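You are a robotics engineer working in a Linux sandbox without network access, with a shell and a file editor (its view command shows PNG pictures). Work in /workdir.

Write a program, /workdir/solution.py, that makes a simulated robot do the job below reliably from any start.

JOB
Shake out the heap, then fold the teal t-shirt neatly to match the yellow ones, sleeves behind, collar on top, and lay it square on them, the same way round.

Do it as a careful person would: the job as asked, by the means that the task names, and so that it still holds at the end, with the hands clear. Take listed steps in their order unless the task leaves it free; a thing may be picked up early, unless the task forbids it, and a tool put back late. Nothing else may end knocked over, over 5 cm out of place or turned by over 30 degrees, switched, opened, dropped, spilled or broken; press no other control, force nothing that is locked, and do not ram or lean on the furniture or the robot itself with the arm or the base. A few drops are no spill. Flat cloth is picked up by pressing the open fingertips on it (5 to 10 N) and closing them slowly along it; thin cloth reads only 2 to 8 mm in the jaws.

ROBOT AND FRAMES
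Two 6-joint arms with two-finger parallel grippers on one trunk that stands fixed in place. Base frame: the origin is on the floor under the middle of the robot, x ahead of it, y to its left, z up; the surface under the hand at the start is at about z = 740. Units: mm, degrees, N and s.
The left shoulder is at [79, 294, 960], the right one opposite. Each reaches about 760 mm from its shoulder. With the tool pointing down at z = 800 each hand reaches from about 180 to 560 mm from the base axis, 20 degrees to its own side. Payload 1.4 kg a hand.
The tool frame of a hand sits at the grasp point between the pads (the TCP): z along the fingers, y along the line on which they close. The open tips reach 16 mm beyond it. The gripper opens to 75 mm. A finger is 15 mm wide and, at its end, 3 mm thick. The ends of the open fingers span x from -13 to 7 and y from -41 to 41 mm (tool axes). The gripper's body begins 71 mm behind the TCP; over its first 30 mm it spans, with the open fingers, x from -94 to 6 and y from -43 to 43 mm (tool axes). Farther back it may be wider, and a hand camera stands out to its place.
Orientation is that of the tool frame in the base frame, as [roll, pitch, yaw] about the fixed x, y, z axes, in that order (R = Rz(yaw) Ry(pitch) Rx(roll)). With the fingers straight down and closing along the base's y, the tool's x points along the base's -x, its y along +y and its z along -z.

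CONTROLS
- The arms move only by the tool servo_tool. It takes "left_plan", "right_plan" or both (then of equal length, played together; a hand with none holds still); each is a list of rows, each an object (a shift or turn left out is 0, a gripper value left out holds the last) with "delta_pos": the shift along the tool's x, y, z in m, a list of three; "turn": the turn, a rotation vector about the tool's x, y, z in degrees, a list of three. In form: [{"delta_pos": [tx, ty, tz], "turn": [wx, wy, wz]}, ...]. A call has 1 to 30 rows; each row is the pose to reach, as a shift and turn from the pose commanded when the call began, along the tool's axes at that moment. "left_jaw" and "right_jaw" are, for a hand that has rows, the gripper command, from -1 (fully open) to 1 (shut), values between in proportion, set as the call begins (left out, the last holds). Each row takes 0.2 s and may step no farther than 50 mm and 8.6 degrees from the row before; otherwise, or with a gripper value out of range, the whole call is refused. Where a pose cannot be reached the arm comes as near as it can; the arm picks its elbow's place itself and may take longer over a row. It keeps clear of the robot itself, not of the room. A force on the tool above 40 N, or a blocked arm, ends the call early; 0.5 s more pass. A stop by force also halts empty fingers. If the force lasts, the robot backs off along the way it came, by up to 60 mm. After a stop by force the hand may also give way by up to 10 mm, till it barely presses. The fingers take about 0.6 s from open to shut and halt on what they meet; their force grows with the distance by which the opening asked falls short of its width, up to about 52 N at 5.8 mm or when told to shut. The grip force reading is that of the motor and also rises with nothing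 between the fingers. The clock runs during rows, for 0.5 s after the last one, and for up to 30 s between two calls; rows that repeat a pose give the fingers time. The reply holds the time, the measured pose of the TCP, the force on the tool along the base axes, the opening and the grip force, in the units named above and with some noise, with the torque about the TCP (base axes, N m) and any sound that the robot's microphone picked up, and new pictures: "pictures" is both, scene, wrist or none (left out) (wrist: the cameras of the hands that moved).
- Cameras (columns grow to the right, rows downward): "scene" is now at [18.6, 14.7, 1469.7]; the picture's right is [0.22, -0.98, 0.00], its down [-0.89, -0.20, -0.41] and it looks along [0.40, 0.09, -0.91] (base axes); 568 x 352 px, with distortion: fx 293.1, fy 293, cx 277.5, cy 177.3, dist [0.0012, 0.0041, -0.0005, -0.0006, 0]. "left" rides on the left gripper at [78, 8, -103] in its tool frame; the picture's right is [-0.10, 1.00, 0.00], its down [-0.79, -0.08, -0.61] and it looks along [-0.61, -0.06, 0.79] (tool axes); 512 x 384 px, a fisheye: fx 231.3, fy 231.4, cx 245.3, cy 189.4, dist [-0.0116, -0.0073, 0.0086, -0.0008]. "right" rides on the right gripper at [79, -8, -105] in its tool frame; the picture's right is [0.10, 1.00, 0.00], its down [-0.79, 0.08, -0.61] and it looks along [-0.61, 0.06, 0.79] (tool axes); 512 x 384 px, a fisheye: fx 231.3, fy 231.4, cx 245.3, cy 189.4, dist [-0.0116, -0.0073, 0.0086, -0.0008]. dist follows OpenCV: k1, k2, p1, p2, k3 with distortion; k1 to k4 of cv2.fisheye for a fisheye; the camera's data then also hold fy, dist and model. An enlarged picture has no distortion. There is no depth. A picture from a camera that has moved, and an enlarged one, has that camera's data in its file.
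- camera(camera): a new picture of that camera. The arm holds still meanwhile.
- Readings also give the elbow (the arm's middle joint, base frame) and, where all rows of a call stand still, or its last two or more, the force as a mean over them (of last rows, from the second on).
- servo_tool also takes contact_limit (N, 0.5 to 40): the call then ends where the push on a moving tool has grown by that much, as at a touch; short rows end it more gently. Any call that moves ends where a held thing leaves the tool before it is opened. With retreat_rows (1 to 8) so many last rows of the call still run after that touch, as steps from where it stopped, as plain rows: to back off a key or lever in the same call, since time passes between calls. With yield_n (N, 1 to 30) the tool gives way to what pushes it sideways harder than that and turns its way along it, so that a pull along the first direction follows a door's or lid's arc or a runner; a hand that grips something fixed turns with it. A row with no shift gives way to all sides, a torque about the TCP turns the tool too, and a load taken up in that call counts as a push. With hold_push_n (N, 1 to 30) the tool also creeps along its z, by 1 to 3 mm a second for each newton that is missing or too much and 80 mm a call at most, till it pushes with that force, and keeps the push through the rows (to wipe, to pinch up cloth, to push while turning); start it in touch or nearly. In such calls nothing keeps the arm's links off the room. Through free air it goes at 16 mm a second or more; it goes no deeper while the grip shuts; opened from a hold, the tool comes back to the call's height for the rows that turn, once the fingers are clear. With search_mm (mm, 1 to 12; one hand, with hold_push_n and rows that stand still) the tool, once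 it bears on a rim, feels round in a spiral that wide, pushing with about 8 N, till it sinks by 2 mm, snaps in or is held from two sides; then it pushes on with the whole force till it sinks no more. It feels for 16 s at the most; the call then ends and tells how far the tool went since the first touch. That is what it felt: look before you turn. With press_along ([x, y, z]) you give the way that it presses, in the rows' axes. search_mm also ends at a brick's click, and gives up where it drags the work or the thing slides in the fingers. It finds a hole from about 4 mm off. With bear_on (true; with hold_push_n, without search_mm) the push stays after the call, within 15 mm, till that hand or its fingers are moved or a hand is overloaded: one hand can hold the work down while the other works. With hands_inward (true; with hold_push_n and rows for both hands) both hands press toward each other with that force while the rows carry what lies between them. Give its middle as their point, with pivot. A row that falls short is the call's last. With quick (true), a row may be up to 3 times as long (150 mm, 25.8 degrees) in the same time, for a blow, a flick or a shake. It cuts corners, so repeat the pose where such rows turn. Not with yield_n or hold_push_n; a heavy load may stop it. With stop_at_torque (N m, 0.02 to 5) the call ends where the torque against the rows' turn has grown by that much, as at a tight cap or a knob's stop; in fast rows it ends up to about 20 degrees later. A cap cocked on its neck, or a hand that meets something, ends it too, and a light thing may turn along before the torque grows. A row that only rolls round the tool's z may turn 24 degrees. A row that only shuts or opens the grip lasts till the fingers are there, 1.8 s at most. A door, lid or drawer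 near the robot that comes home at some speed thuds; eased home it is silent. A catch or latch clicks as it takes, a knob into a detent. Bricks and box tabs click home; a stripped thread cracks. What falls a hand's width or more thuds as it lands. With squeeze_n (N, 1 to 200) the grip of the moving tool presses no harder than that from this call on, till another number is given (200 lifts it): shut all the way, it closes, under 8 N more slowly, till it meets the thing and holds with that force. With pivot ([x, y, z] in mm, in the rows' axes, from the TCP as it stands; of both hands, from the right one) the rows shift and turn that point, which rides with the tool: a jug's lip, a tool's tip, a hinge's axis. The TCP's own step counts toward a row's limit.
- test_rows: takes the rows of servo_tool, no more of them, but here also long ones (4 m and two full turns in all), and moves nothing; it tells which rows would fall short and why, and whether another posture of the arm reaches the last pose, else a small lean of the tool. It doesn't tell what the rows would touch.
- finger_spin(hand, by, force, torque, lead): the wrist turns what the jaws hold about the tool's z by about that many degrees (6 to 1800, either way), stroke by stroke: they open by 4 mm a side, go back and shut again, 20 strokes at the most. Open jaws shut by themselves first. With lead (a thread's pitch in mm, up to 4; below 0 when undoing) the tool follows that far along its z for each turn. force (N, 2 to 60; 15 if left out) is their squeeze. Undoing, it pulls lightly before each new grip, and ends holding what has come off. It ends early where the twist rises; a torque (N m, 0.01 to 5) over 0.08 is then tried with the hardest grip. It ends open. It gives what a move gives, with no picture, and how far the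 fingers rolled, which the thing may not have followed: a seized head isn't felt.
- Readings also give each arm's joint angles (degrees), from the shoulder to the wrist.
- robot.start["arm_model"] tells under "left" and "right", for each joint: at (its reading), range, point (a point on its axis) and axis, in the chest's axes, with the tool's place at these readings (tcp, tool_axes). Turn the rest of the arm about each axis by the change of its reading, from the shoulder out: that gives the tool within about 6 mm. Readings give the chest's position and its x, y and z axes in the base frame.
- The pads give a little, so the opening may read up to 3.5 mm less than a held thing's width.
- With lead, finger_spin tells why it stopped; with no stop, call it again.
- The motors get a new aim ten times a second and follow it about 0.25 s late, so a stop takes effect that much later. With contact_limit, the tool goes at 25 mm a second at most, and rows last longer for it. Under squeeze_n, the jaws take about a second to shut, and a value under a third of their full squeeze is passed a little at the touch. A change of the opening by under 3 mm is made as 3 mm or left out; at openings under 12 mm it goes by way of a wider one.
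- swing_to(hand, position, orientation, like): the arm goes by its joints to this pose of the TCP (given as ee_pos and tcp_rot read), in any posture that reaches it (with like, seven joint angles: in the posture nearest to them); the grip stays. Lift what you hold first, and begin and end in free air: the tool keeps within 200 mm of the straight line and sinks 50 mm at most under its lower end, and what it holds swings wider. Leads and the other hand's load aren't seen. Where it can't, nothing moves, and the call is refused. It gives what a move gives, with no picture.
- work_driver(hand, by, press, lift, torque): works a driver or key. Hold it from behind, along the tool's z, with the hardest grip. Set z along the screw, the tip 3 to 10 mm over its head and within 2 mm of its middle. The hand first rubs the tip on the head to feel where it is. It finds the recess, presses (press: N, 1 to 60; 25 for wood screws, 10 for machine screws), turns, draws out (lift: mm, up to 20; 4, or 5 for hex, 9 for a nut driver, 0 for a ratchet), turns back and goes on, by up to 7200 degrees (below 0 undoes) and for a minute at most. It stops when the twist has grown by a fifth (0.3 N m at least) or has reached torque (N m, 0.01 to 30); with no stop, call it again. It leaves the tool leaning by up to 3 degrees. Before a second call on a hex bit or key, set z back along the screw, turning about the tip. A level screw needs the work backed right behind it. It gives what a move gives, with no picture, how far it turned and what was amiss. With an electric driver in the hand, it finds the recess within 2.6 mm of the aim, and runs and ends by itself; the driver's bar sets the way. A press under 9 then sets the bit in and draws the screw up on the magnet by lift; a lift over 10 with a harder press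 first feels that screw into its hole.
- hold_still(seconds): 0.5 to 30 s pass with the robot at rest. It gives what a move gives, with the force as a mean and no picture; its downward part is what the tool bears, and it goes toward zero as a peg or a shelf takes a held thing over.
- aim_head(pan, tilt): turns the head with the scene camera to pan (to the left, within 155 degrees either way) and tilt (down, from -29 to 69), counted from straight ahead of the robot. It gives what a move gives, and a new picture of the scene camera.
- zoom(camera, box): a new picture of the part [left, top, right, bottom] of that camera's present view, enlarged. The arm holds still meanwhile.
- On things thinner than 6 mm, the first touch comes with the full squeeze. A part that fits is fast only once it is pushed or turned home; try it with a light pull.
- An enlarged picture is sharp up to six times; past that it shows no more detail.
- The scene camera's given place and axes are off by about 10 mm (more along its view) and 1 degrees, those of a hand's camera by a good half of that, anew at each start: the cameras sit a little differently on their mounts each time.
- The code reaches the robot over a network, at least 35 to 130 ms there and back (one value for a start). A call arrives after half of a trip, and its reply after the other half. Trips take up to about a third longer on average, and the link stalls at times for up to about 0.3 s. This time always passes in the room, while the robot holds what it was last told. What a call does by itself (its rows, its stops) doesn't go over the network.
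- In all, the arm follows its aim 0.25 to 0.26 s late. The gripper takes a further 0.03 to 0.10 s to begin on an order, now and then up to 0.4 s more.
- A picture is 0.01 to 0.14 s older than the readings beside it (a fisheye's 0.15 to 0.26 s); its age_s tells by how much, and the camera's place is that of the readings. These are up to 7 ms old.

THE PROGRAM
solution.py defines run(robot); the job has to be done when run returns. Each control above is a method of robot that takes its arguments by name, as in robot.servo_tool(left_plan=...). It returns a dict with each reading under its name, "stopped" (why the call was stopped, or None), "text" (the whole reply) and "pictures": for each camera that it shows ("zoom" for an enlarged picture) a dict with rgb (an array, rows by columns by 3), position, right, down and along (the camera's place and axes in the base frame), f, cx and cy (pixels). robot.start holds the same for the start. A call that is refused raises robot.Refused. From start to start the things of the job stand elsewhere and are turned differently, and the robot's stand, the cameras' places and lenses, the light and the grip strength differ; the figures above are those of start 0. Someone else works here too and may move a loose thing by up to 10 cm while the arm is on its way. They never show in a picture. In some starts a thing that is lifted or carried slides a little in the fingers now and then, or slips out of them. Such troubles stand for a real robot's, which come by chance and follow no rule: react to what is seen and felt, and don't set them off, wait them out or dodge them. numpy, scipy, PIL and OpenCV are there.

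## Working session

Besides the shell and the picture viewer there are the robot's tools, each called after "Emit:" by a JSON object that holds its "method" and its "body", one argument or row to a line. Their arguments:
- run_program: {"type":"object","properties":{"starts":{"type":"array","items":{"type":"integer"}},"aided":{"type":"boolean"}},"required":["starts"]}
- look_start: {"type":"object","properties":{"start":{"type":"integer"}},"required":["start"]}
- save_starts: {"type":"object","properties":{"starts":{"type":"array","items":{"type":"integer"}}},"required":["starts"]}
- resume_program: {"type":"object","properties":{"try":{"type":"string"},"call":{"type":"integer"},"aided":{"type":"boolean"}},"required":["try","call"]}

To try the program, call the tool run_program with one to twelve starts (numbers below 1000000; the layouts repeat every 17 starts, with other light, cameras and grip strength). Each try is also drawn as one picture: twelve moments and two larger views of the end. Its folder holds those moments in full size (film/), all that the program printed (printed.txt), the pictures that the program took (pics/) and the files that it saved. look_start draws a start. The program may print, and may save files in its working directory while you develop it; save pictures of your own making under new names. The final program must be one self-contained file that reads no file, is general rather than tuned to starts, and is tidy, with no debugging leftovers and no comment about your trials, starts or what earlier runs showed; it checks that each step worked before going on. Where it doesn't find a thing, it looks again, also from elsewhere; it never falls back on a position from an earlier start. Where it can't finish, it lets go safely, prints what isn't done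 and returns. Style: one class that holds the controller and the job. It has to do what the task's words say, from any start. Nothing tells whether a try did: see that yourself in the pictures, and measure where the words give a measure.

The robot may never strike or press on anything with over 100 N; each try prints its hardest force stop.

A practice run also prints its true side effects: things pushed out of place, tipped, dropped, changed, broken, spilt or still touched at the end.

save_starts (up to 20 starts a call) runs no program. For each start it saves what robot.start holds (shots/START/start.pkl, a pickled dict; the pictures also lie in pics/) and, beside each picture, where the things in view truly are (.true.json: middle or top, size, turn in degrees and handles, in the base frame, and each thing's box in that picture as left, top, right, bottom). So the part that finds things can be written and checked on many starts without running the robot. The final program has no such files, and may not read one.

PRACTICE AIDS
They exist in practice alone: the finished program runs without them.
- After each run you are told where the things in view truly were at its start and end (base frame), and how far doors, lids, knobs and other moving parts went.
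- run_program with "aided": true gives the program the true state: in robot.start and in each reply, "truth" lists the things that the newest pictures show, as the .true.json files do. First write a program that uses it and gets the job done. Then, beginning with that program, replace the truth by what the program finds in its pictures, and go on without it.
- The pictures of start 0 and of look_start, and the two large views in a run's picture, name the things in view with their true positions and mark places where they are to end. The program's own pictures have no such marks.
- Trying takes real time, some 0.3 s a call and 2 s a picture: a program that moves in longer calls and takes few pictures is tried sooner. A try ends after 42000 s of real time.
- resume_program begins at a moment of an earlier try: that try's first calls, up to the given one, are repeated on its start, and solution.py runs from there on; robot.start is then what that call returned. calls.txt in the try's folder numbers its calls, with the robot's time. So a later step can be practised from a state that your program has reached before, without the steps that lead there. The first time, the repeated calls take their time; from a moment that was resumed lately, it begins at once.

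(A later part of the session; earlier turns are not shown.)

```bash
        rot = Rotation.from_euler("xyz", self.reply[hand + "_tcp_rot"], degrees=True).as_matrix()
        return np.array(self.reply[hand + "_ee_pos"], float) + rot @ TIP, rot

    def rows(self, hand, poses):
        tip, rot = self.command[hand]
        return [{"delta_pos": (rot.T @ (p - r @ TIP - tip + rot @ TIP) / 1000).tolist(),
                 "turn": Rotation.from_matrix(rot.T @ r).as_rotvec(degrees=True).tolist()} for p, r in poses]

    def play(self, paths, opening=None, **options):
        """Send one pose a row; fails where an arm was stopped or fell well short."""
        done, count = 0, len(next(iter(paths.values())))
        while done < count:
            call, last = dict(options), min(done + 30, count)
            for hand, poses in paths.items():
                call[hand + "_plan"] = self.rows(hand, poses[done:last])
                if opening is not None:
                    call[hand + "_jaw"] = 1 - min(opening, 75) / 37.5
            self.reply = self.robot.servo_tool(**call)
            stopped, text = self.reply["stopped"], self.reply["text"]
            if stopped or "out of reach" in text:
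                self.adrift.update(paths)
                short = re.findall(r"out of reach.*?row (\d+).*?short by ([\d.]+) mm and ([\d.]+) deg", text)
                if stopped or not short or max(float(value) for found in short for value in found[1:]) > 15:
                    self.command.update({hand: self.measured(hand) for hand in paths})
                    raise RuntimeError(stopped or "a hand could not reach its place")
                last = done + int(short[0][0])
            self.command.update({hand: poses[last - 1] for hand, poses in paths.items()})
            done = last

    def move(self, routes, step=46.0, rest=0, **options):
        """Take the hands together through their poses, in rows of at most step mm."""
        paths, last = {hand: [] for hand in routes}, {hand: self.command[hand] for hand in routes}
        for goals in zip(*routes.values()):
            goals = dict(zip(routes, goals))
            turns = {hand: Rotation.from_matrix(goals[hand][1] @ last[hand][1].T).as_rotvec() for hand in routes}
            count = 1
            for hand in routes:
                angle = length_of(turns[hand])
                reach = length_of(goals[hand][0] - last[hand][0]) + 16.5 * angle
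                count = max(count, int(np.ceil(max(reach / step, np.degrees(angle) / 8.2))))
            for hand in routes:
                tip, rot = last[hand]
                for share in np.arange(1, count + 1) / count:
                    turn = Rotation.from_rotvec(turns[hand] * share).as_matrix()
                    paths[hand].append((tip + (goals[hand][0] - tip) * share, turn @ rot))
            last = goals
        self.play({hand: paths[hand] + [last[hand]] * rest for hand in routes}, **options)

    def jaws(self, hands, opening, **options):
        self.play({hand: [self.command[hand]] for hand in hands}, opening, **options)

    def holds(self, hand):
        return 1.4 < self.reply[hand + "_width"] < 28

    def shadows(self, hand, tip, rot, height):
        """The discs, at a height over the table, that an arm hides from the head: their middles and radii."""
        eye, balls = self.head["eye"], posture(hand, tip, rot[None])[1][0]
        scale = (eye[2] - TABLE - height) / np.maximum(eye[2] - balls[:, 2], 50)
        return eye[:2] + (balls[:, :2] - eye[:2]) * scale[:, None], RADII * scale

    def resting_place(self, hand, watched=None):
        """Where the hand waits: aside, or wherever its arm hides the least of a watched spot from the head."""
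        places = [(310, 490 * SIDE[hand], 970)]
        if watched is None or hand == "right":
            return np.array(places[0], float)
        places += [(250, 570, 980), (350, 200, 990), (330, 80, 990), (280, -20, 960)]

        def hides(place):
            middles, radii = self.shadows(hand, place, orient(heading(place - SHOULDER[hand]), 15), PILE_HEIGHT)
            return np.maximum(170 - length_of(middles - watched) + radii, 0).sum()

        return min(np.array(places, float), key=hides)

    def rest_track(self, hand, tip, yaw, watched=None):
        """From tip out to the hand's resting place."""
        place = self.resting_place(hand, watched)
        middle = np.r_[max((tip[0] + place[0]) / 2, 280), (tip[1] + place[1]) / 2, max(tip[2], 920)]
        return [way(middle, yaw, tilt=15), way(place, yaw, tilt=15)]

    def park(self, watched=None, hands=HANDS):
        """Lift the hands and take them aside, and take up exact commands again after a stop."""
        tracks = {}
        for hand in hands:
            tip = self.command[hand][0]
            if length_of(self.resting_place(hand, watched) - tip) > 25:
                lifted = np.r_[max(tip[0], 215), tip[1], max(tip[2], min(tip[2] + 100, 900))]
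                tracks[hand] = [way(lifted, 0), *self.rest_track(hand, tip, 0, watched)]
        if tracks:
            self.move(self.plan(tracks)[0])
        for hand in sorted(self.adrift.intersection(hands)):
            tip, rot = self.command[hand]
            angles = Rotation.from_matrix(rot).as_euler("xyz", degrees=True).tolist()
            self.adrift.discard(hand)
            self.reply = self.robot.swing_to(hand=hand, position=(tip - rot @ TIP).tolist(), orientation=angles)

    # ------------------------------------------------------------------ planning

    def clearance(self, balls):
        """How far each posture keeps from the table, the wall, the side counter and the robot's base."""
        (x, y, z), radii = np.moveaxis(balls[:, 10:], -1, 0), RADII[10:]
        plate = np.hypot(np.maximum(x - PLATE_FRONT, 0), np.maximum(z - PLATE_TOP, 0))
        column = np.hypot(np.hypot(x - 60, np.abs(y) - 300), np.maximum(z - 980, 0)) - 68
        depth = balls[..., :2] @ self.table_axes[:, 0]
        counter = np.max([depth[:, 10:] - self.table_near, 380 - y, z - 925], axis=0)
        floor = np.where(radii > 15, z - TABLE, np.inf)
        near = (np.min([plate, column, counter, floor], axis=0) - radii).min(1)
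        return np.minimum(near, (self.table_far + 5 - depth - RADII).min(1))

    def plan(self, tracks):
        """Choose the hands' orientations along tracks of way() points; returns the poses and a cost.

        A dynamic programme over a grid of orientations keeps each hand near its wishes, within
        reach and clear of the room; the hands are planned in turn to keep clear of each other.
        """
        grid = np.stack(np.meshgrid(YAWS, TILTS, ROLLS, indexing="ij"), -1)
        shape, grid = grid.shape[:3], grid.reshape(-1, 3)
        rots = orient(*grid.T)
        steps = [(wrap(angles[:, None] - angles) / 14) ** 2 for angles in (YAWS, TILTS, ROLLS)]
        layers = {hand: [] for hand in tracks}
        for hand, track in tracks.items():
            for tip, yaw, wish in track:
                keep = np.nonzero(wish(*grid.T) < 60)[0]
                rot = Rotation.from_euler("z", yaw, degrees=True).as_matrix() @ rots[keep]
                room, balls = posture(hand, tip, rot)
                cost = wish(*grid[keep].T) + 20 * np.maximum(2 - room, 0) + 0.3 * np.maximum(7 - room, 0)
                if not layers[hand]:
                    turn = np.arccos(np.clip(((rot * self.command[hand][1]).sum((1, 2)) - 1) / 2, -1, 1))
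                    cost += (np.degrees(turn) / 20) ** 2
                good = cost < cost.min() + 120
                keep, rot, balls, cost = keep[good], rot[good], balls[good], cost[good]
                cost += 4 * np.maximum(10 - self.clearance(balls), 0)
                layers[hand].append((keep, rot, balls.astype(np.float32), cost))

        def solve(hand, others, weight):
            total, history = np.zeros(shape), []
            for (keep, _, balls, cost), other in zip(layers[hand], others):
                for axis, step in enumerate(steps):
                    total = np.moveaxis((np.moveaxis(total, axis, -1)[..., None] + step).min(-2), -1, axis)
                here = total.ravel()[keep] + cost
                live = np.nonzero(here < here.min() + 150)[0]
                if other is not None:
                    flat = balls[live].reshape(-1, 3)
                    square = (flat**2).sum(1)[:, None] + (other**2).sum(1) - 2 * flat @ other.T
                    gap = (np.sqrt(np.maximum(square, 0)) - RADII).min(1).reshape(len(live), -1) - RADII
                    here[live] += weight * np.maximum(30 - gap.min(1), 0)
                total = np.full(shape, 1e9)
                total.ravel()[keep[live]] = here[live]
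                history.append(total.ravel())
            picks = [history[-1].argmin()]
            for earlier in history[-2::-1]:
                i, j, k = np.unravel_index(picks[0], shape)
                change = steps[0][i][:, None, None] + steps[1][j][:, None] + steps[2][k]
                picks.insert(0, (earlier + change.ravel()).argmin())
            return [np.searchsorted(layer[0], pick) for layer, pick in zip(layers[hand], picks)], history[-1].min()

        count = len(next(iter(tracks.values())))
        bodies = {hand: [None if hand in tracks else posture(hand, tip, rot[None])[1][0]] * count
                  for hand, (tip, rot) in self.command.items()}
        poses, costs = {}, {}
        for weight in (0.1, 0.6, 3.0) if len(tracks) > 1 else (3.0,):
            for hand in tracks:
                picks, costs[hand] = solve(hand, bodies[OTHER[hand]], weight)
                bodies[hand] = [layer[2][i] for layer, i in zip(layers[hand], picks)]
                poses[hand] = [(point[0], layer[1][i]) for point, layer, i in zip(tracks[hand], layers[hand], picks)]
        return poses, sum(costs.values())

    def approach(self, hand, track):
        """The track with three points before it that lead down to its first."""
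        first, yaw, wish = track[0]
        over = np.r_[max(first[0], 215), first[1], first[2] + 100]
        middle = np.maximum((self.command[hand][0] + over) / 2, [260, -np.inf, 900])
        return [way(middle, yaw, tilt=10), way(over, yaw), (first + 40 * UP, yaw, wish), *track]

    def retreat(self, hand, track):
        """The track with three points after it that lead up and aside."""
        last, yaw, _ = track[-1]
        clear = np.r_[max(last[0], 215), last[1], last[2] + 70]
        return [*track, way(clear, yaw), *self.rest_track(hand, clear, yaw)]

    def plan_visit(self, tracks):
        return self.plan({hand: self.retreat(hand, self.approach(hand, track)) for hand, track in tracks.items()})

EOF
cat > c_see.py <<'EOF'
    # ------------------------------------------------------------------ seeing

    def calibrate_head(self):
        """Find how the head camera sits on its mount from the edges of the robot's own base plate."""
        corners = np.array([[PLATE_FRONT, -PLATE_HALF, PLATE_TOP], [PLATE_FRONT, PLATE_HALF, PLATE_TOP],
                            [PLATE_BACK, PLATE_HALF, PLATE_TOP], [PLATE_BACK, -PLATE_HALF, PLATE_TOP]])
        sides = [(corners[i], corners[(i + 1) % 4], n) for i, n in enumerate((90, 40, 90, 40))]
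        rim = np.vstack([np.linspace(a, b, n + 2)[1:-1] for a, b, n in sides])
        forward = np.vstack([np.tile((b - a) / length_of(b - a), (n, 1)) for a, b, n in sides])

        def edge_points(view, reach):
            pixels = project(view, rim)
            along = project(view, rim + forward) - pixels
            normal = along[:, ::-1] * [-1, 1] / length_of(along)[:, None]
            offsets = np.arange(-reach - 3, reach + 3.1, 0.25)
            probe = (pixels[:, None] + normal[:, None] * offsets[:, None]).astype(np.float32)
            green = cv2.GaussianBlur(view["rgb"][..., 1].astype(np.float32), (0, 0), 0.7)
            line = cv2.remap(green, probe[..., 0], probe[..., 1], cv2.INTER_CUBIC, borderMode=cv2.BORDER_REPLICATE)
            rise = (line[:, 16:-8] - line[:, 8:-16]) * (line[:, 24:] > 1.5 * line[:, :-24] + 10)
            best = rise.argmax(1)
            found = pixels + normal * offsets[12 + best][:, None]
            good = (rise.max(1) > 12) & (best > 0) & (best < rise.shape[1] - 1)
            good &= ((found > 5) & (found < np.array(green.shape[::-1]) - 6)).all(1)
            return view, rim[good], found[good], normal[good]

        def misfit(mount, seen):
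            gaps = [((project(mounted(view, mount), points) - found) * normal).sum(1)
                    for view, points, found, normal in seen]
            return np.concatenate(gaps + [0.3 * mount / [1, 1, 1, 10, 10, 15]])

        pictures = []
        for glances in (((-35, 64), (45, 64), (8, 69)), ((-60, 69), (70, 69), (0, 69))):
            for pan, tilt in glances:
                self.reply = self.robot.aim_head(pan=pan, tilt=tilt)
                pictures.append(self.reply["pictures"]["scene"])
            mount = np.zeros(6)
            for reach in (26, 12, 5, 2):
                seen = [edge_points(mounted(picture, mount), reach) for picture in pictures]
                fit = least_squares(misfit, mount, args=(seen,), loss="cauchy", f_scale=reach / 6,
                                    x_scale=[1, 1, 1, 10, 10, 10])
                mount = fit.x
            if (np.abs(fit.fun) < 0.7).sum() >= 120:
                self.mounts["scene"], self.head = mount, mounted(pictures[-1], mount)
                return
        raise RuntimeError("the base plate was not seen well enough to calibrate the head camera")

    def calibrate_hand(self, hand):
        """Find how a hand's camera sits on its mount from where it sees the open fingertips."""
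        picture, (tip, rot) = self.robot.camera(camera=hand)["pictures"][hand], self.measured(hand)
        half = self.reply[hand + "_width"] / 2 + 1.5
        corners = np.array([tip + rot @ [10.0, side * half, -1.0] for side in (-1, 1)])
        shade = np.log(picture["rgb"].max(-1).astype(np.float32) + 10)
        found = []
        for side, (u, v) in zip((-1, 1), project(mounted(picture, np.zeros(6)), corners).astype(int)):
            wedge = np.array([[-2, 0], [2, 0], [15, 18], [-4.5, 18]]) * [side, 1] + [16, 8]
            pattern = cv2.fillPoly(np.ones((25 * 4, 33 * 4), np.float32), [np.int32(wedge * 4 + 2)], 0)
            pattern = cv2.GaussianBlur(cv2.resize(pattern, (33, 25), interpolation=cv2.INTER_AREA), (0, 0), 0.7)
            score = cv2.matchTemplate(shade[v - 45:v + 55, u - 50:u + 50], pattern, cv2.TM_CCOEFF_NORMED)
            if score.max() < 0.7:
                return
            peak = np.maximum(score - score.max() + 0.02, 0)
            found.append(np.array(ndimage.center_of_mass(peak))[::-1] + [u - 50 + 16, v - 45 + 8])

        def misfit(mount):
            gaps = project(mounted(picture, mount), corners) - found
            return np.r_[gaps.ravel(), 0.5 * mount / [0.6, 0.6, 0.6, 6, 6, 6]]

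        fit = least_squares(misfit, np.zeros(6))
        if fit.cost < 4:
            self.mounts[hand] = fit.x

    def find_table(self):
        """The table's far, right and near edges, as offsets along its own axes."""
        depths, sides = np.arange(60.0, 860, 2), np.arange(-520.0, 560, 2)

        def slopes(angle):
            flat = np.stack(np.meshgrid(depths, sides, indexing="ij"), -1) @ axes_of(angle).T
            colour = sample(self.head, at(flat, 0)).astype(np.float32) + 1
            bare = (colour.min(-1) > 0.62 * colour.max(-1)) & (colour.max(-1) > 40) & (flat[..., 0] > 195)
            bare = cv2.erode(bare.astype(np.uint8), np.ones((9, 9), np.uint8))
            gray = cv2.GaussianBlur(np.log(colour[..., 0]), (0, 0), 1.0)
            return bare, [np.clip(slope, -0.015, 0.015) * bare for slope in np.gradient(gray)]

        def far_edge(angle):
            darker = -slopes(angle)[1][0][:, sides > -200].mean(1) * (depths > 520)
            return darker.max(), angle, depths[darker.argmax()]

        angle = max(far_edge(a) for a in np.arange(-30, 31, 2.0))[1]
        _, angle, self.table_far = max(far_edge(a) for a in angle + np.arange(-1.5, 1.6, 0.5))
        self.table_axes, (bare, (deeper, leftward)) = axes_of(angle), slopes(angle)
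        top = (depths > self.table_far - 380) & (depths < self.table_far - 10)
        self.table_right = sides[(leftward[top].mean(0) * (sides < 50)).argmax()]
        within = sides > self.table_right
        front = np.abs(deeper[:, within]).sum(1) / (bare[:, within].sum(1) + 60)
        front *= (depths < self.table_far - 480) & (depths > self.table_far - 540)
        self.table_near = depths[front.argmax()] if front.max() > 0.004 else self.table_far - 520

    def on_table(self):
        depth, side = np.moveaxis(MAP @ self.table_axes, -1, 0)
        return (depth > self.table_near - 30) & (depth < self.table_far + 5) & (side > self.table_right - 60)

    def face(self, spot):
        """Turn the head to a spot on the table."""
        tilt = np.degrees(np.arctan2(self.head["eye"][2] - TABLE, length_of(spot)))
        self.reply = self.robot.aim_head(pan=round(heading(spot)), tilt=round(min(tilt + 4, 69)))
        self.head = mounted(self.reply["pictures"]["scene"], self.mounts["scene"])

    def cloth_cells(self, rgb):
        return ndimage.binary_fill_holes(largest(teal(rgb) & self.on_table()))

    def pile_cells(self, rgb):
        return ndimage.binary_fill_holes(largest(yellow(rgb) & self.on_table() & ~self.cloth_cells(rgb)))

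    def search(self, name, cells_of, height, spot):
        """The cells of the map that show a thing; the head looks at the spot first, then all over the table."""
        for index, place in enumerate((spot, np.array([330.0, 520.0]), np.array([400.0, -200.0]))):
            if index:
                self.park(place)
            self.face(place)
            cells = cells_of(sample(self.head, at(MAP, height)))
            if area_of(cells) > 5000:
                return cells
        raise RuntimeError(f"the {name} is not in view")

    def enlarge(self, points):
        """An enlarged picture from the head camera that shows these points."""
        pixels, size = project(self.head, points), np.array(self.head["rgb"].shape[1::-1])
        low, high = np.clip(pixels.min(0), 0, size - 20), np.clip(pixels.max(0), 20, size)
        reply = self.robot.zoom(camera="scene", box=[int(edge) for edge in (*low, *high)])
        return mounted(reply["pictures"]["zoom"], self.mounts["scene"])

    def top_view(self, low, high, height):
        """The table between two corners as seen from above, on the map's grid, and which cells are hidden."""
        view = self.enlarge(at([(x, y) for x in (low[0], high[0]) for y in (low[1], high[1])], height))
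        rgb = sample(view, at(MAP, height))
        over = MAP + (view["eye"][:2] - MAP) * (PLATE_TOP - TABLE - height) / (view["eye"][2] - TABLE - height)
        hidden = (over[..., 0] < PLATE_FRONT + 3) & (np.abs(over[..., 1]) < PLATE_HALF + 3) | (rgb.max(-1) == 0)
        for middle, radius in zip(*self.shadows("left", *self.command["left"], height)):
            hidden |= length_of(MAP - middle) < radius
        return rgb, hidden

    def see_cloth(self, height=2.0, spot=AHEAD):
        """The teal cloth from above: its colours, its cells and the points of its visible outline."""
        rough = MAP[self.search("teal t-shirt", self.cloth_cells, height, spot)]
        if rough[:, 1].max() > 430:
            self.park(rough.mean(0))
            rough = MAP[self.search("teal t-shirt", self.cloth_cells, height, rough.mean(0))]
        rgb, hidden = self.top_view(rough.min(0) - 25, rough.max(0) + 25, height)
        cells = ndimage.binary_dilation(self.cloth_cells(rgb), np.ones((3, 3)))
        if area_of(cells & ~hidden) < 3000:
            raise RuntimeError("the teal t-shirt is hidden")
        self.rim_distance = CELL * (ndimage.distance_transform_edt(~cells) - ndimage.distance_transform_edt(cells))
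        return rgb, cells, rim_of(cells, hidden)

    @staticmethod
    def find_print(rgb, cells):
        """The pose of the shirt's chest by its print, and the marks that were seen (pattern, base); or None."""
        inner = ndimage.binary_erosion(cells, iterations=3)
        moon = largest(yellow(rgb) & inner)
        if area_of(moon) < 1100:
            return None
        red = rgb[..., 0].astype(float)
        white = (red > 2.2 * np.median(red[inner]) + 15) & inner & ~ndimage.binary_dilation(moon, iterations=2)
        labels, count = ndimage.label(white)
        stars = np.array([MAP[labels == i].mean(0) for i in range(1, count + 1) if 45 < area_of(labels == i) < 450])
        centre, marks = MAP[moon].mean(0), None
        for star in stars:
            angle = heading(star - centre) - heading(PRINT[1] - PRINT[0])
            gaps = length_of((centre + (PRINT[1:] - PRINT[0]) @ axes_of(angle).T)[:, None] - stars)
            seen = gaps.min(1) < 14
            if seen[0] and seen.sum() > (1 if marks is None else len(marks[0]) - 1):
                marks = PRINT[np.r_[True, seen]], np.vstack([centre, stars[gaps.argmin(1)[seen]]])
        if marks is None:
            return None
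        own, found = ((points - points.mean(0)) @ [1, 1j] for points in marks)
        angle = np.angle(np.vdot(own, found), deg=True)
        return np.r_[marks[1].mean(0) + axes_of(angle) @ (MIDDLE - marks[0].mean(0)), angle, 0, 0], marks

    def match_outline(self):
        """The pose in which the most of the pattern's outline runs along the cloth's."""
        def features(distance):
            near = np.exp(-((distance / 12) ** 2)) / (4 * CELL)
            return np.dstack([*(near * slope for slope in np.gradient(distance)), 0.35 * (distance < 0)])

        cloth = np.pad(features(self.rim_distance[::4, ::4]), ((52, 52), (52, 52), (0, 0))).astype(np.float32)
        grid = np.stack(np.meshgrid(*[np.arange(-52, 53) * 4 * CELL] * 2, indexing="ij"), -1)
        matches = []
        for angle in range(-180, 180, 5):
            distance = outside(PATTERN, grid.reshape(-1, 2) @ axes_of(angle) + MIDDLE).reshape(grid.shape[:2])
            score = cv2.matchTemplate(cloth, features(distance).astype(np.float32), cv2.TM_CCORR)
            matches.append((score.max(), *MAP[::4, ::4].reshape(-1, 2)[score.argmax()], angle, 0, 0))
        return np.array(max(matches)[1:])

    @staticmethod
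    def fit_shirt(rim, pose, marks=None, halved=False):
        """Fit the pattern to the outline and to the marks of the print.

        Returns the pose, how far each point of the outline lies outside the pattern and, for a
        halved shirt, the crease's u at the right and the left edge of the chest.
        """
        own, found = np.zeros((2, 0, 2)) if marks is None else marks
        start = np.r_[pose, [np.percentile(to_pattern(pose, rim)[:, 0], 10)] * (2 if halved else 0)]

        def gaps(values):
            points = to_pattern(values[:5], rim)
            beyond = outside(PATTERN, points)
            if halved:
                crease = values[5] + (values[6] - values[5]) * (points[:, 1] / PILE_HALF[1] + 1) / 2
                beyond = np.maximum(beyond, crease - points[:, 0])
            return beyond

        def misfit(values, scale):
            return np.r_[np.arctan(gaps(values) / scale) * (40 / len(rim)) ** 0.5, values[3:5] / 2.5,
                         (to_base(values[:5], own) - found).ravel() / 4, (values[5:] - start[5:]) / 100]

        values = start
        for scale in (12.0, 4.0):
            values = least_squares(misfit, values, args=(scale,)).x
        return values[:5], gaps(values), values[5:]

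    def locate(self, hand, height):
        """How the fingertips truly lie against their reading: a shift and a turn, or None if it can't be told.

        The cloth's outline in the hand's picture is matched to the head camera's last map of it.
        """
        view, tip = mounted(self.reply["pictures"][hand], self.mounts[hand]), self.measured(hand)[0]
        cloth = ndimage.binary_fill_holes(ndimage.binary_opening(teal(view["rgb"]), np.ones((5, 5))))
        red = cv2.GaussianBlur(view["rgb"][..., 0].astype(np.float32), (0, 0), 0.8)
        rows, columns = (index[::3] for index in np.nonzero(cloth & ~ndimage.binary_erosion(cloth)))
        if len(rows) < 40:
            return None
        slopes = np.gradient(cv2.GaussianBlur(cloth.astype(np.float32), (0, 0), 2))
        inward = np.stack([slope[rows, columns] for slope in slopes[::-1]], 1)
        inward /= length_of(inward)[:, None] + 1e-6
        pixels, offsets = np.c_[columns, rows], np.arange(-3, 6.1, 0.5)
        probe = (pixels[:, None] - inward[:, None] * offsets[:, None]).astype(np.float32)
        line = cv2.remap(red, probe[..., 0], probe[..., 1], cv2.INTER_LINEAR)
        rise = np.maximum(np.gradient(line, axis=1), 0) ** 2 + 1e-6
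        pixels = pixels - inward * ((rise * offsets).sum(1) / rise.sum(1))[:, None]
        rays = fisheye_rays(view, pixels[line[:, -1] > 1.5 * line[:, 0] + 25])
        rays = rays[rays[:, 2] < -0.25]
        if len(rays) < 40:
            return None

        def gaps(error):
            turn = Rotation.from_rotvec(error[3:], degrees=True)
            eye, seen = tip + error[:3] + turn.apply(view["eye"] - tip), turn.apply(rays)
            reach = (TABLE + height - eye[2]) / np.minimum(seen[:, 2], -0.05)
            return read_map(self.rim_distance, eye[:2] + seen[:, :2] * reach[:, None]) / (1 + (reach / 300) ** 2)

        def misfit(error, scale):
            return np.r_[np.arctan(gaps(error) / scale) * (30 / len(rays)) ** 0.5, error / [7, 7, 4, 2.5, 2.5, 3]]

        error = np.zeros(6)
        for scale in (8.0, 3.0, 1.5):
            error = least_squares(misfit, error, args=(scale,), x_scale=[3, 3, 3, 1, 1, 1]).x
        if (np.abs(gaps(error)) < 2.5).mean() < 0.4 or length_of(error[:3]) > 30:
            return None
        return error[:3], Rotation.from_rotvec(error[3:], degrees=True).as_matrix()

EOF
cd /workdir/dev; cat > o9.py <<'EOF'
exec(open('/workdir/f/a_base.py').read())
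grid=np.stack(np.meshgrid(YAWS,TILTS,ROLLS,indexing='ij'),-1).reshape(-1,3); rots=orient(*grid.T)
for z in (0,100,250,350,420,480,520,560):
    o=[]
    for r in range(160,780,40):
        room,_=posture('left',np.array([60+r,300,740+z]),rots); ok=room>5
        o.append('%3d'%(np.degrees(np.arccos(-rots[ok,2,2])).min()) if ok.any() else '  -')
    print('%3d'%z,' '.join(o))
print('   ',' '.join('%3d'%r for r in range(160,780,40)))
EOF
python3 o9.py; grep -h "  aim" ../runs/018_start*/log.txt | sed 's/np.float64//; s/array//g; s/\(0\.[0-9][0-9]\)[0-9]*/\1/g' | tr -s ' ' | paste - - - - | cut -c1-330
```

```text
  0   0   0   0   0   0   0   0   0   0   0   9  19  29  39  58   -
100   0   0   0   0   0   0   0   0   0   9  17  20  29  39  50  77
250   4   0   0   0   0   4   9   9  14  19  29  35  41  50  60   -
350  34  27  24  20  19  19  20  24  29  31  39  49  59  60   -   -
420  48  42  38  35  31  33  33  35  39  43  50  59  71   -   -   -
480  59  51  50  48  43  42  42  43  50  59  60  75   -   -   -   -
520  65  59  56  50  50  50  50  51  59  61  77   -   -   -   -   -
560   -  65  59  59  59  59  59  60  75   -   -   -   -   -   -   -
    160 200 240 280 320 360 400 440 480 520 560 600 640 680 720 760
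 aim l (([-2.5, 0.3, -1.1]), ([ 1.6, -0.5, -2.6])) ((0.89), 268)	 aim r (([-3.3, -7.7, -3.9]), ([ 2.9, -0.7, -3.4])) ((0.85), 170)	 aim r (([ 3.2, -7.8, -9.2]), ([-1.3, 3.4, -2.9])) ((0.63), 186)	 aim l (([3.9, 6.3, 0.4]), ([-1. , -0.4, -2.5])) ((0.62), 264)
 aim l (([-0.7, -0.8, -2. ]), ([ 1.2, -1.2, 0.6])) ((0.96), 232)	 aim r (([ 0.7, 1.8, -0.5]), ([-2.8, -0.6, -0.2])) ((0.79), 213)	 aim r (([1.7, 2.8, 4.5]), ([-0.9, -2.8, -0.2])) ((0.68), 153)	 aim l (([ 0.4, 1.1, -0.8]), ([-2.6, -1. , -0.2])) ((0.54), 215)
 aim l (([ 1.2, -2.3, -0.7]), ([-1.2, 0.4, 3.4])) ((0.92), 234)	 aim r (([-1.4, 2.3, -0.7]), ([ 1. , -1.3, -0.3])) ((0.96), 243)	 aim r (([1. , 1.6, 1.1]), ([-1.1, 0.5, -1.1])) ((0.46), 213)	 aim l (([ 2. , 0.1, -0.8]), ([-1.8, -1. , 2.3])) ((0.48), 235)
 aim l (([-2. , 2.7, -1.2]), ([ 2.2, 0.2, -3.8])) ((0.92), 308)	 aim r (([ -4.1, -11.3, -8.3]), ([ 3.5, -4.2, -2.5])) ((0.80), 200)	 aim r (([-3.5, -9.4, -3.4]), ([ 1.4, 5.9, -1.6])) ((0.45), 207)	 aim l (([ 4.2, 6.1, -0.1]), ([-2.9, -0.1, -4.4])) ((0.56), 218)
 aim l (([-1.4, -2.5, -1.8]), ([-0.5, 0.1, -1.1])) ((0.93), 268)	 aim r (([ -0.9, -13.4, -3.7]), ([ 2.9, -1.2, 0.9])) ((0.89), 177)	 aim r (([ 3.1, -11. , -7.2]), ([0.6, 3.3, 1.8])) ((0.43), 215)	 aim l (([ 4.7, 1.4, -2.9]), ([-2. , -1. , -1.4])) ((0.53), 245)
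 aim l (([-1.5, 0.1, -1.8]), ([ 0.1, 1.4, -2.3])) ((0.91), 286)	 aim r (([-2. , -0.8, -1.8]), ([ 1.3, 0.5, -5.2])) ((0.80), 207)	 aim r (([ 3.3, 2.7, -3.5]), ([-0.4, 1.6, -5.1])) ((0.55), 217)	 aim l (([ 5.3, 2.4, -0.7]), ([-0.2, -0.2, -1.1])) ((0.40), 237)
 aim l (([ 1. , 0.3, -0.9]), ([1.5, 0.2, 1.2])) ((0.88), 283)	 aim r (([-0.1, -1.2, 1.1]), ([-1.6, 0.6, -3. ])) ((0.71), 246)	 aim r (([ 4.3, 2. , -0.1]), ([-1.6, -0.3, -2.2])) ((0.44), 225)	 aim l (([ 4.4, 2.6, -1.5]), ([-3.6, -1.3, -0. ])) ((0.55), 230)
 aim l (([ 1.3, 2.3, -2.6]), ([ 0.3, 1.1, -0.4])) ((0.93), 302)	 aim r (([-0.2, -0.5, 0.8]), ([ 1.7, -1.8, -3.1])) ((0.73), 199)	 aim r (([ 4.1, -2.5, -3.8]), ([ 0.4, 1.5, -2.9])) ((0.48), 179)	 aim l (([ 4.1, 3.3, -2.4]), ([-2. , -1.4, -1.1])) ((0.61), 222)
 aim l (([-2. , 3.4, -2.7]), ([ 0.9, 0.4, -2.1])) ((0.96), 290)	 aim r (([-1.8, -5.2, -3.8]), ([ 1.2, -1. , 1.2])) ((0.64), 218)	 aim r (([ 3. , -4.8, -5. ]), ([-0.5, 4.1, 1.3])) ((0.45), 162)	 aim l (([ 3.9, 4.8, -2.4]), ([-2.7, -1.1, -3. ])) ((0.64), 225)
 aim l (([ 0.7, -4.8, -2.9]), ([0.6, 0.4, 3.8])) ((0.87), 293)	 aim r (([ 0. , -5. , -3.1]), ([-2.1, 0.2, -2.3])) ((0.97), 240)	 aim r (([-0.1, -3.2, -4.9]), ([-2.1, 4.3, -2.5])) ((0.58), 182)	 aim l (([ 1. , 1.2, -0.5]), ([-3.5, -0.8, 2.1])) ((0.87), 163)
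 aim l (([ 0.1, -1.3, 1.1]), ([-3. , 0.3, -2.5])) ((0.84), 295)	 aim r (([-4.7, 5.2, 3.3]), ([-2.8, 1.3, -6.5])) ((0.61), 277)	 aim r None ((0.11), 178)	 aim l (([ 5.5, -0.1, -1.4]), ([ 0.8, -0.5, -1.8])) ((0.49), 266)
 aim l (([-0.4, 10.8, -1.9]), ([ 1.6, 5.7, -3.9])) ((0.96), 304)	 aim r (([-1.4, -2.7, -0.2]), ([-0. , -0.7, -1.9])) ((0.83), 192)	 aim r (([ 3.1, 1.4, -0.5]), ([ 0.1, -0.1, -1.5])) ((0.60), 212)	 aim l (([ 6.4, 8.2, -2.2]), ([-0.9, -2.2, -1.1])) ((0.45), 218)
```

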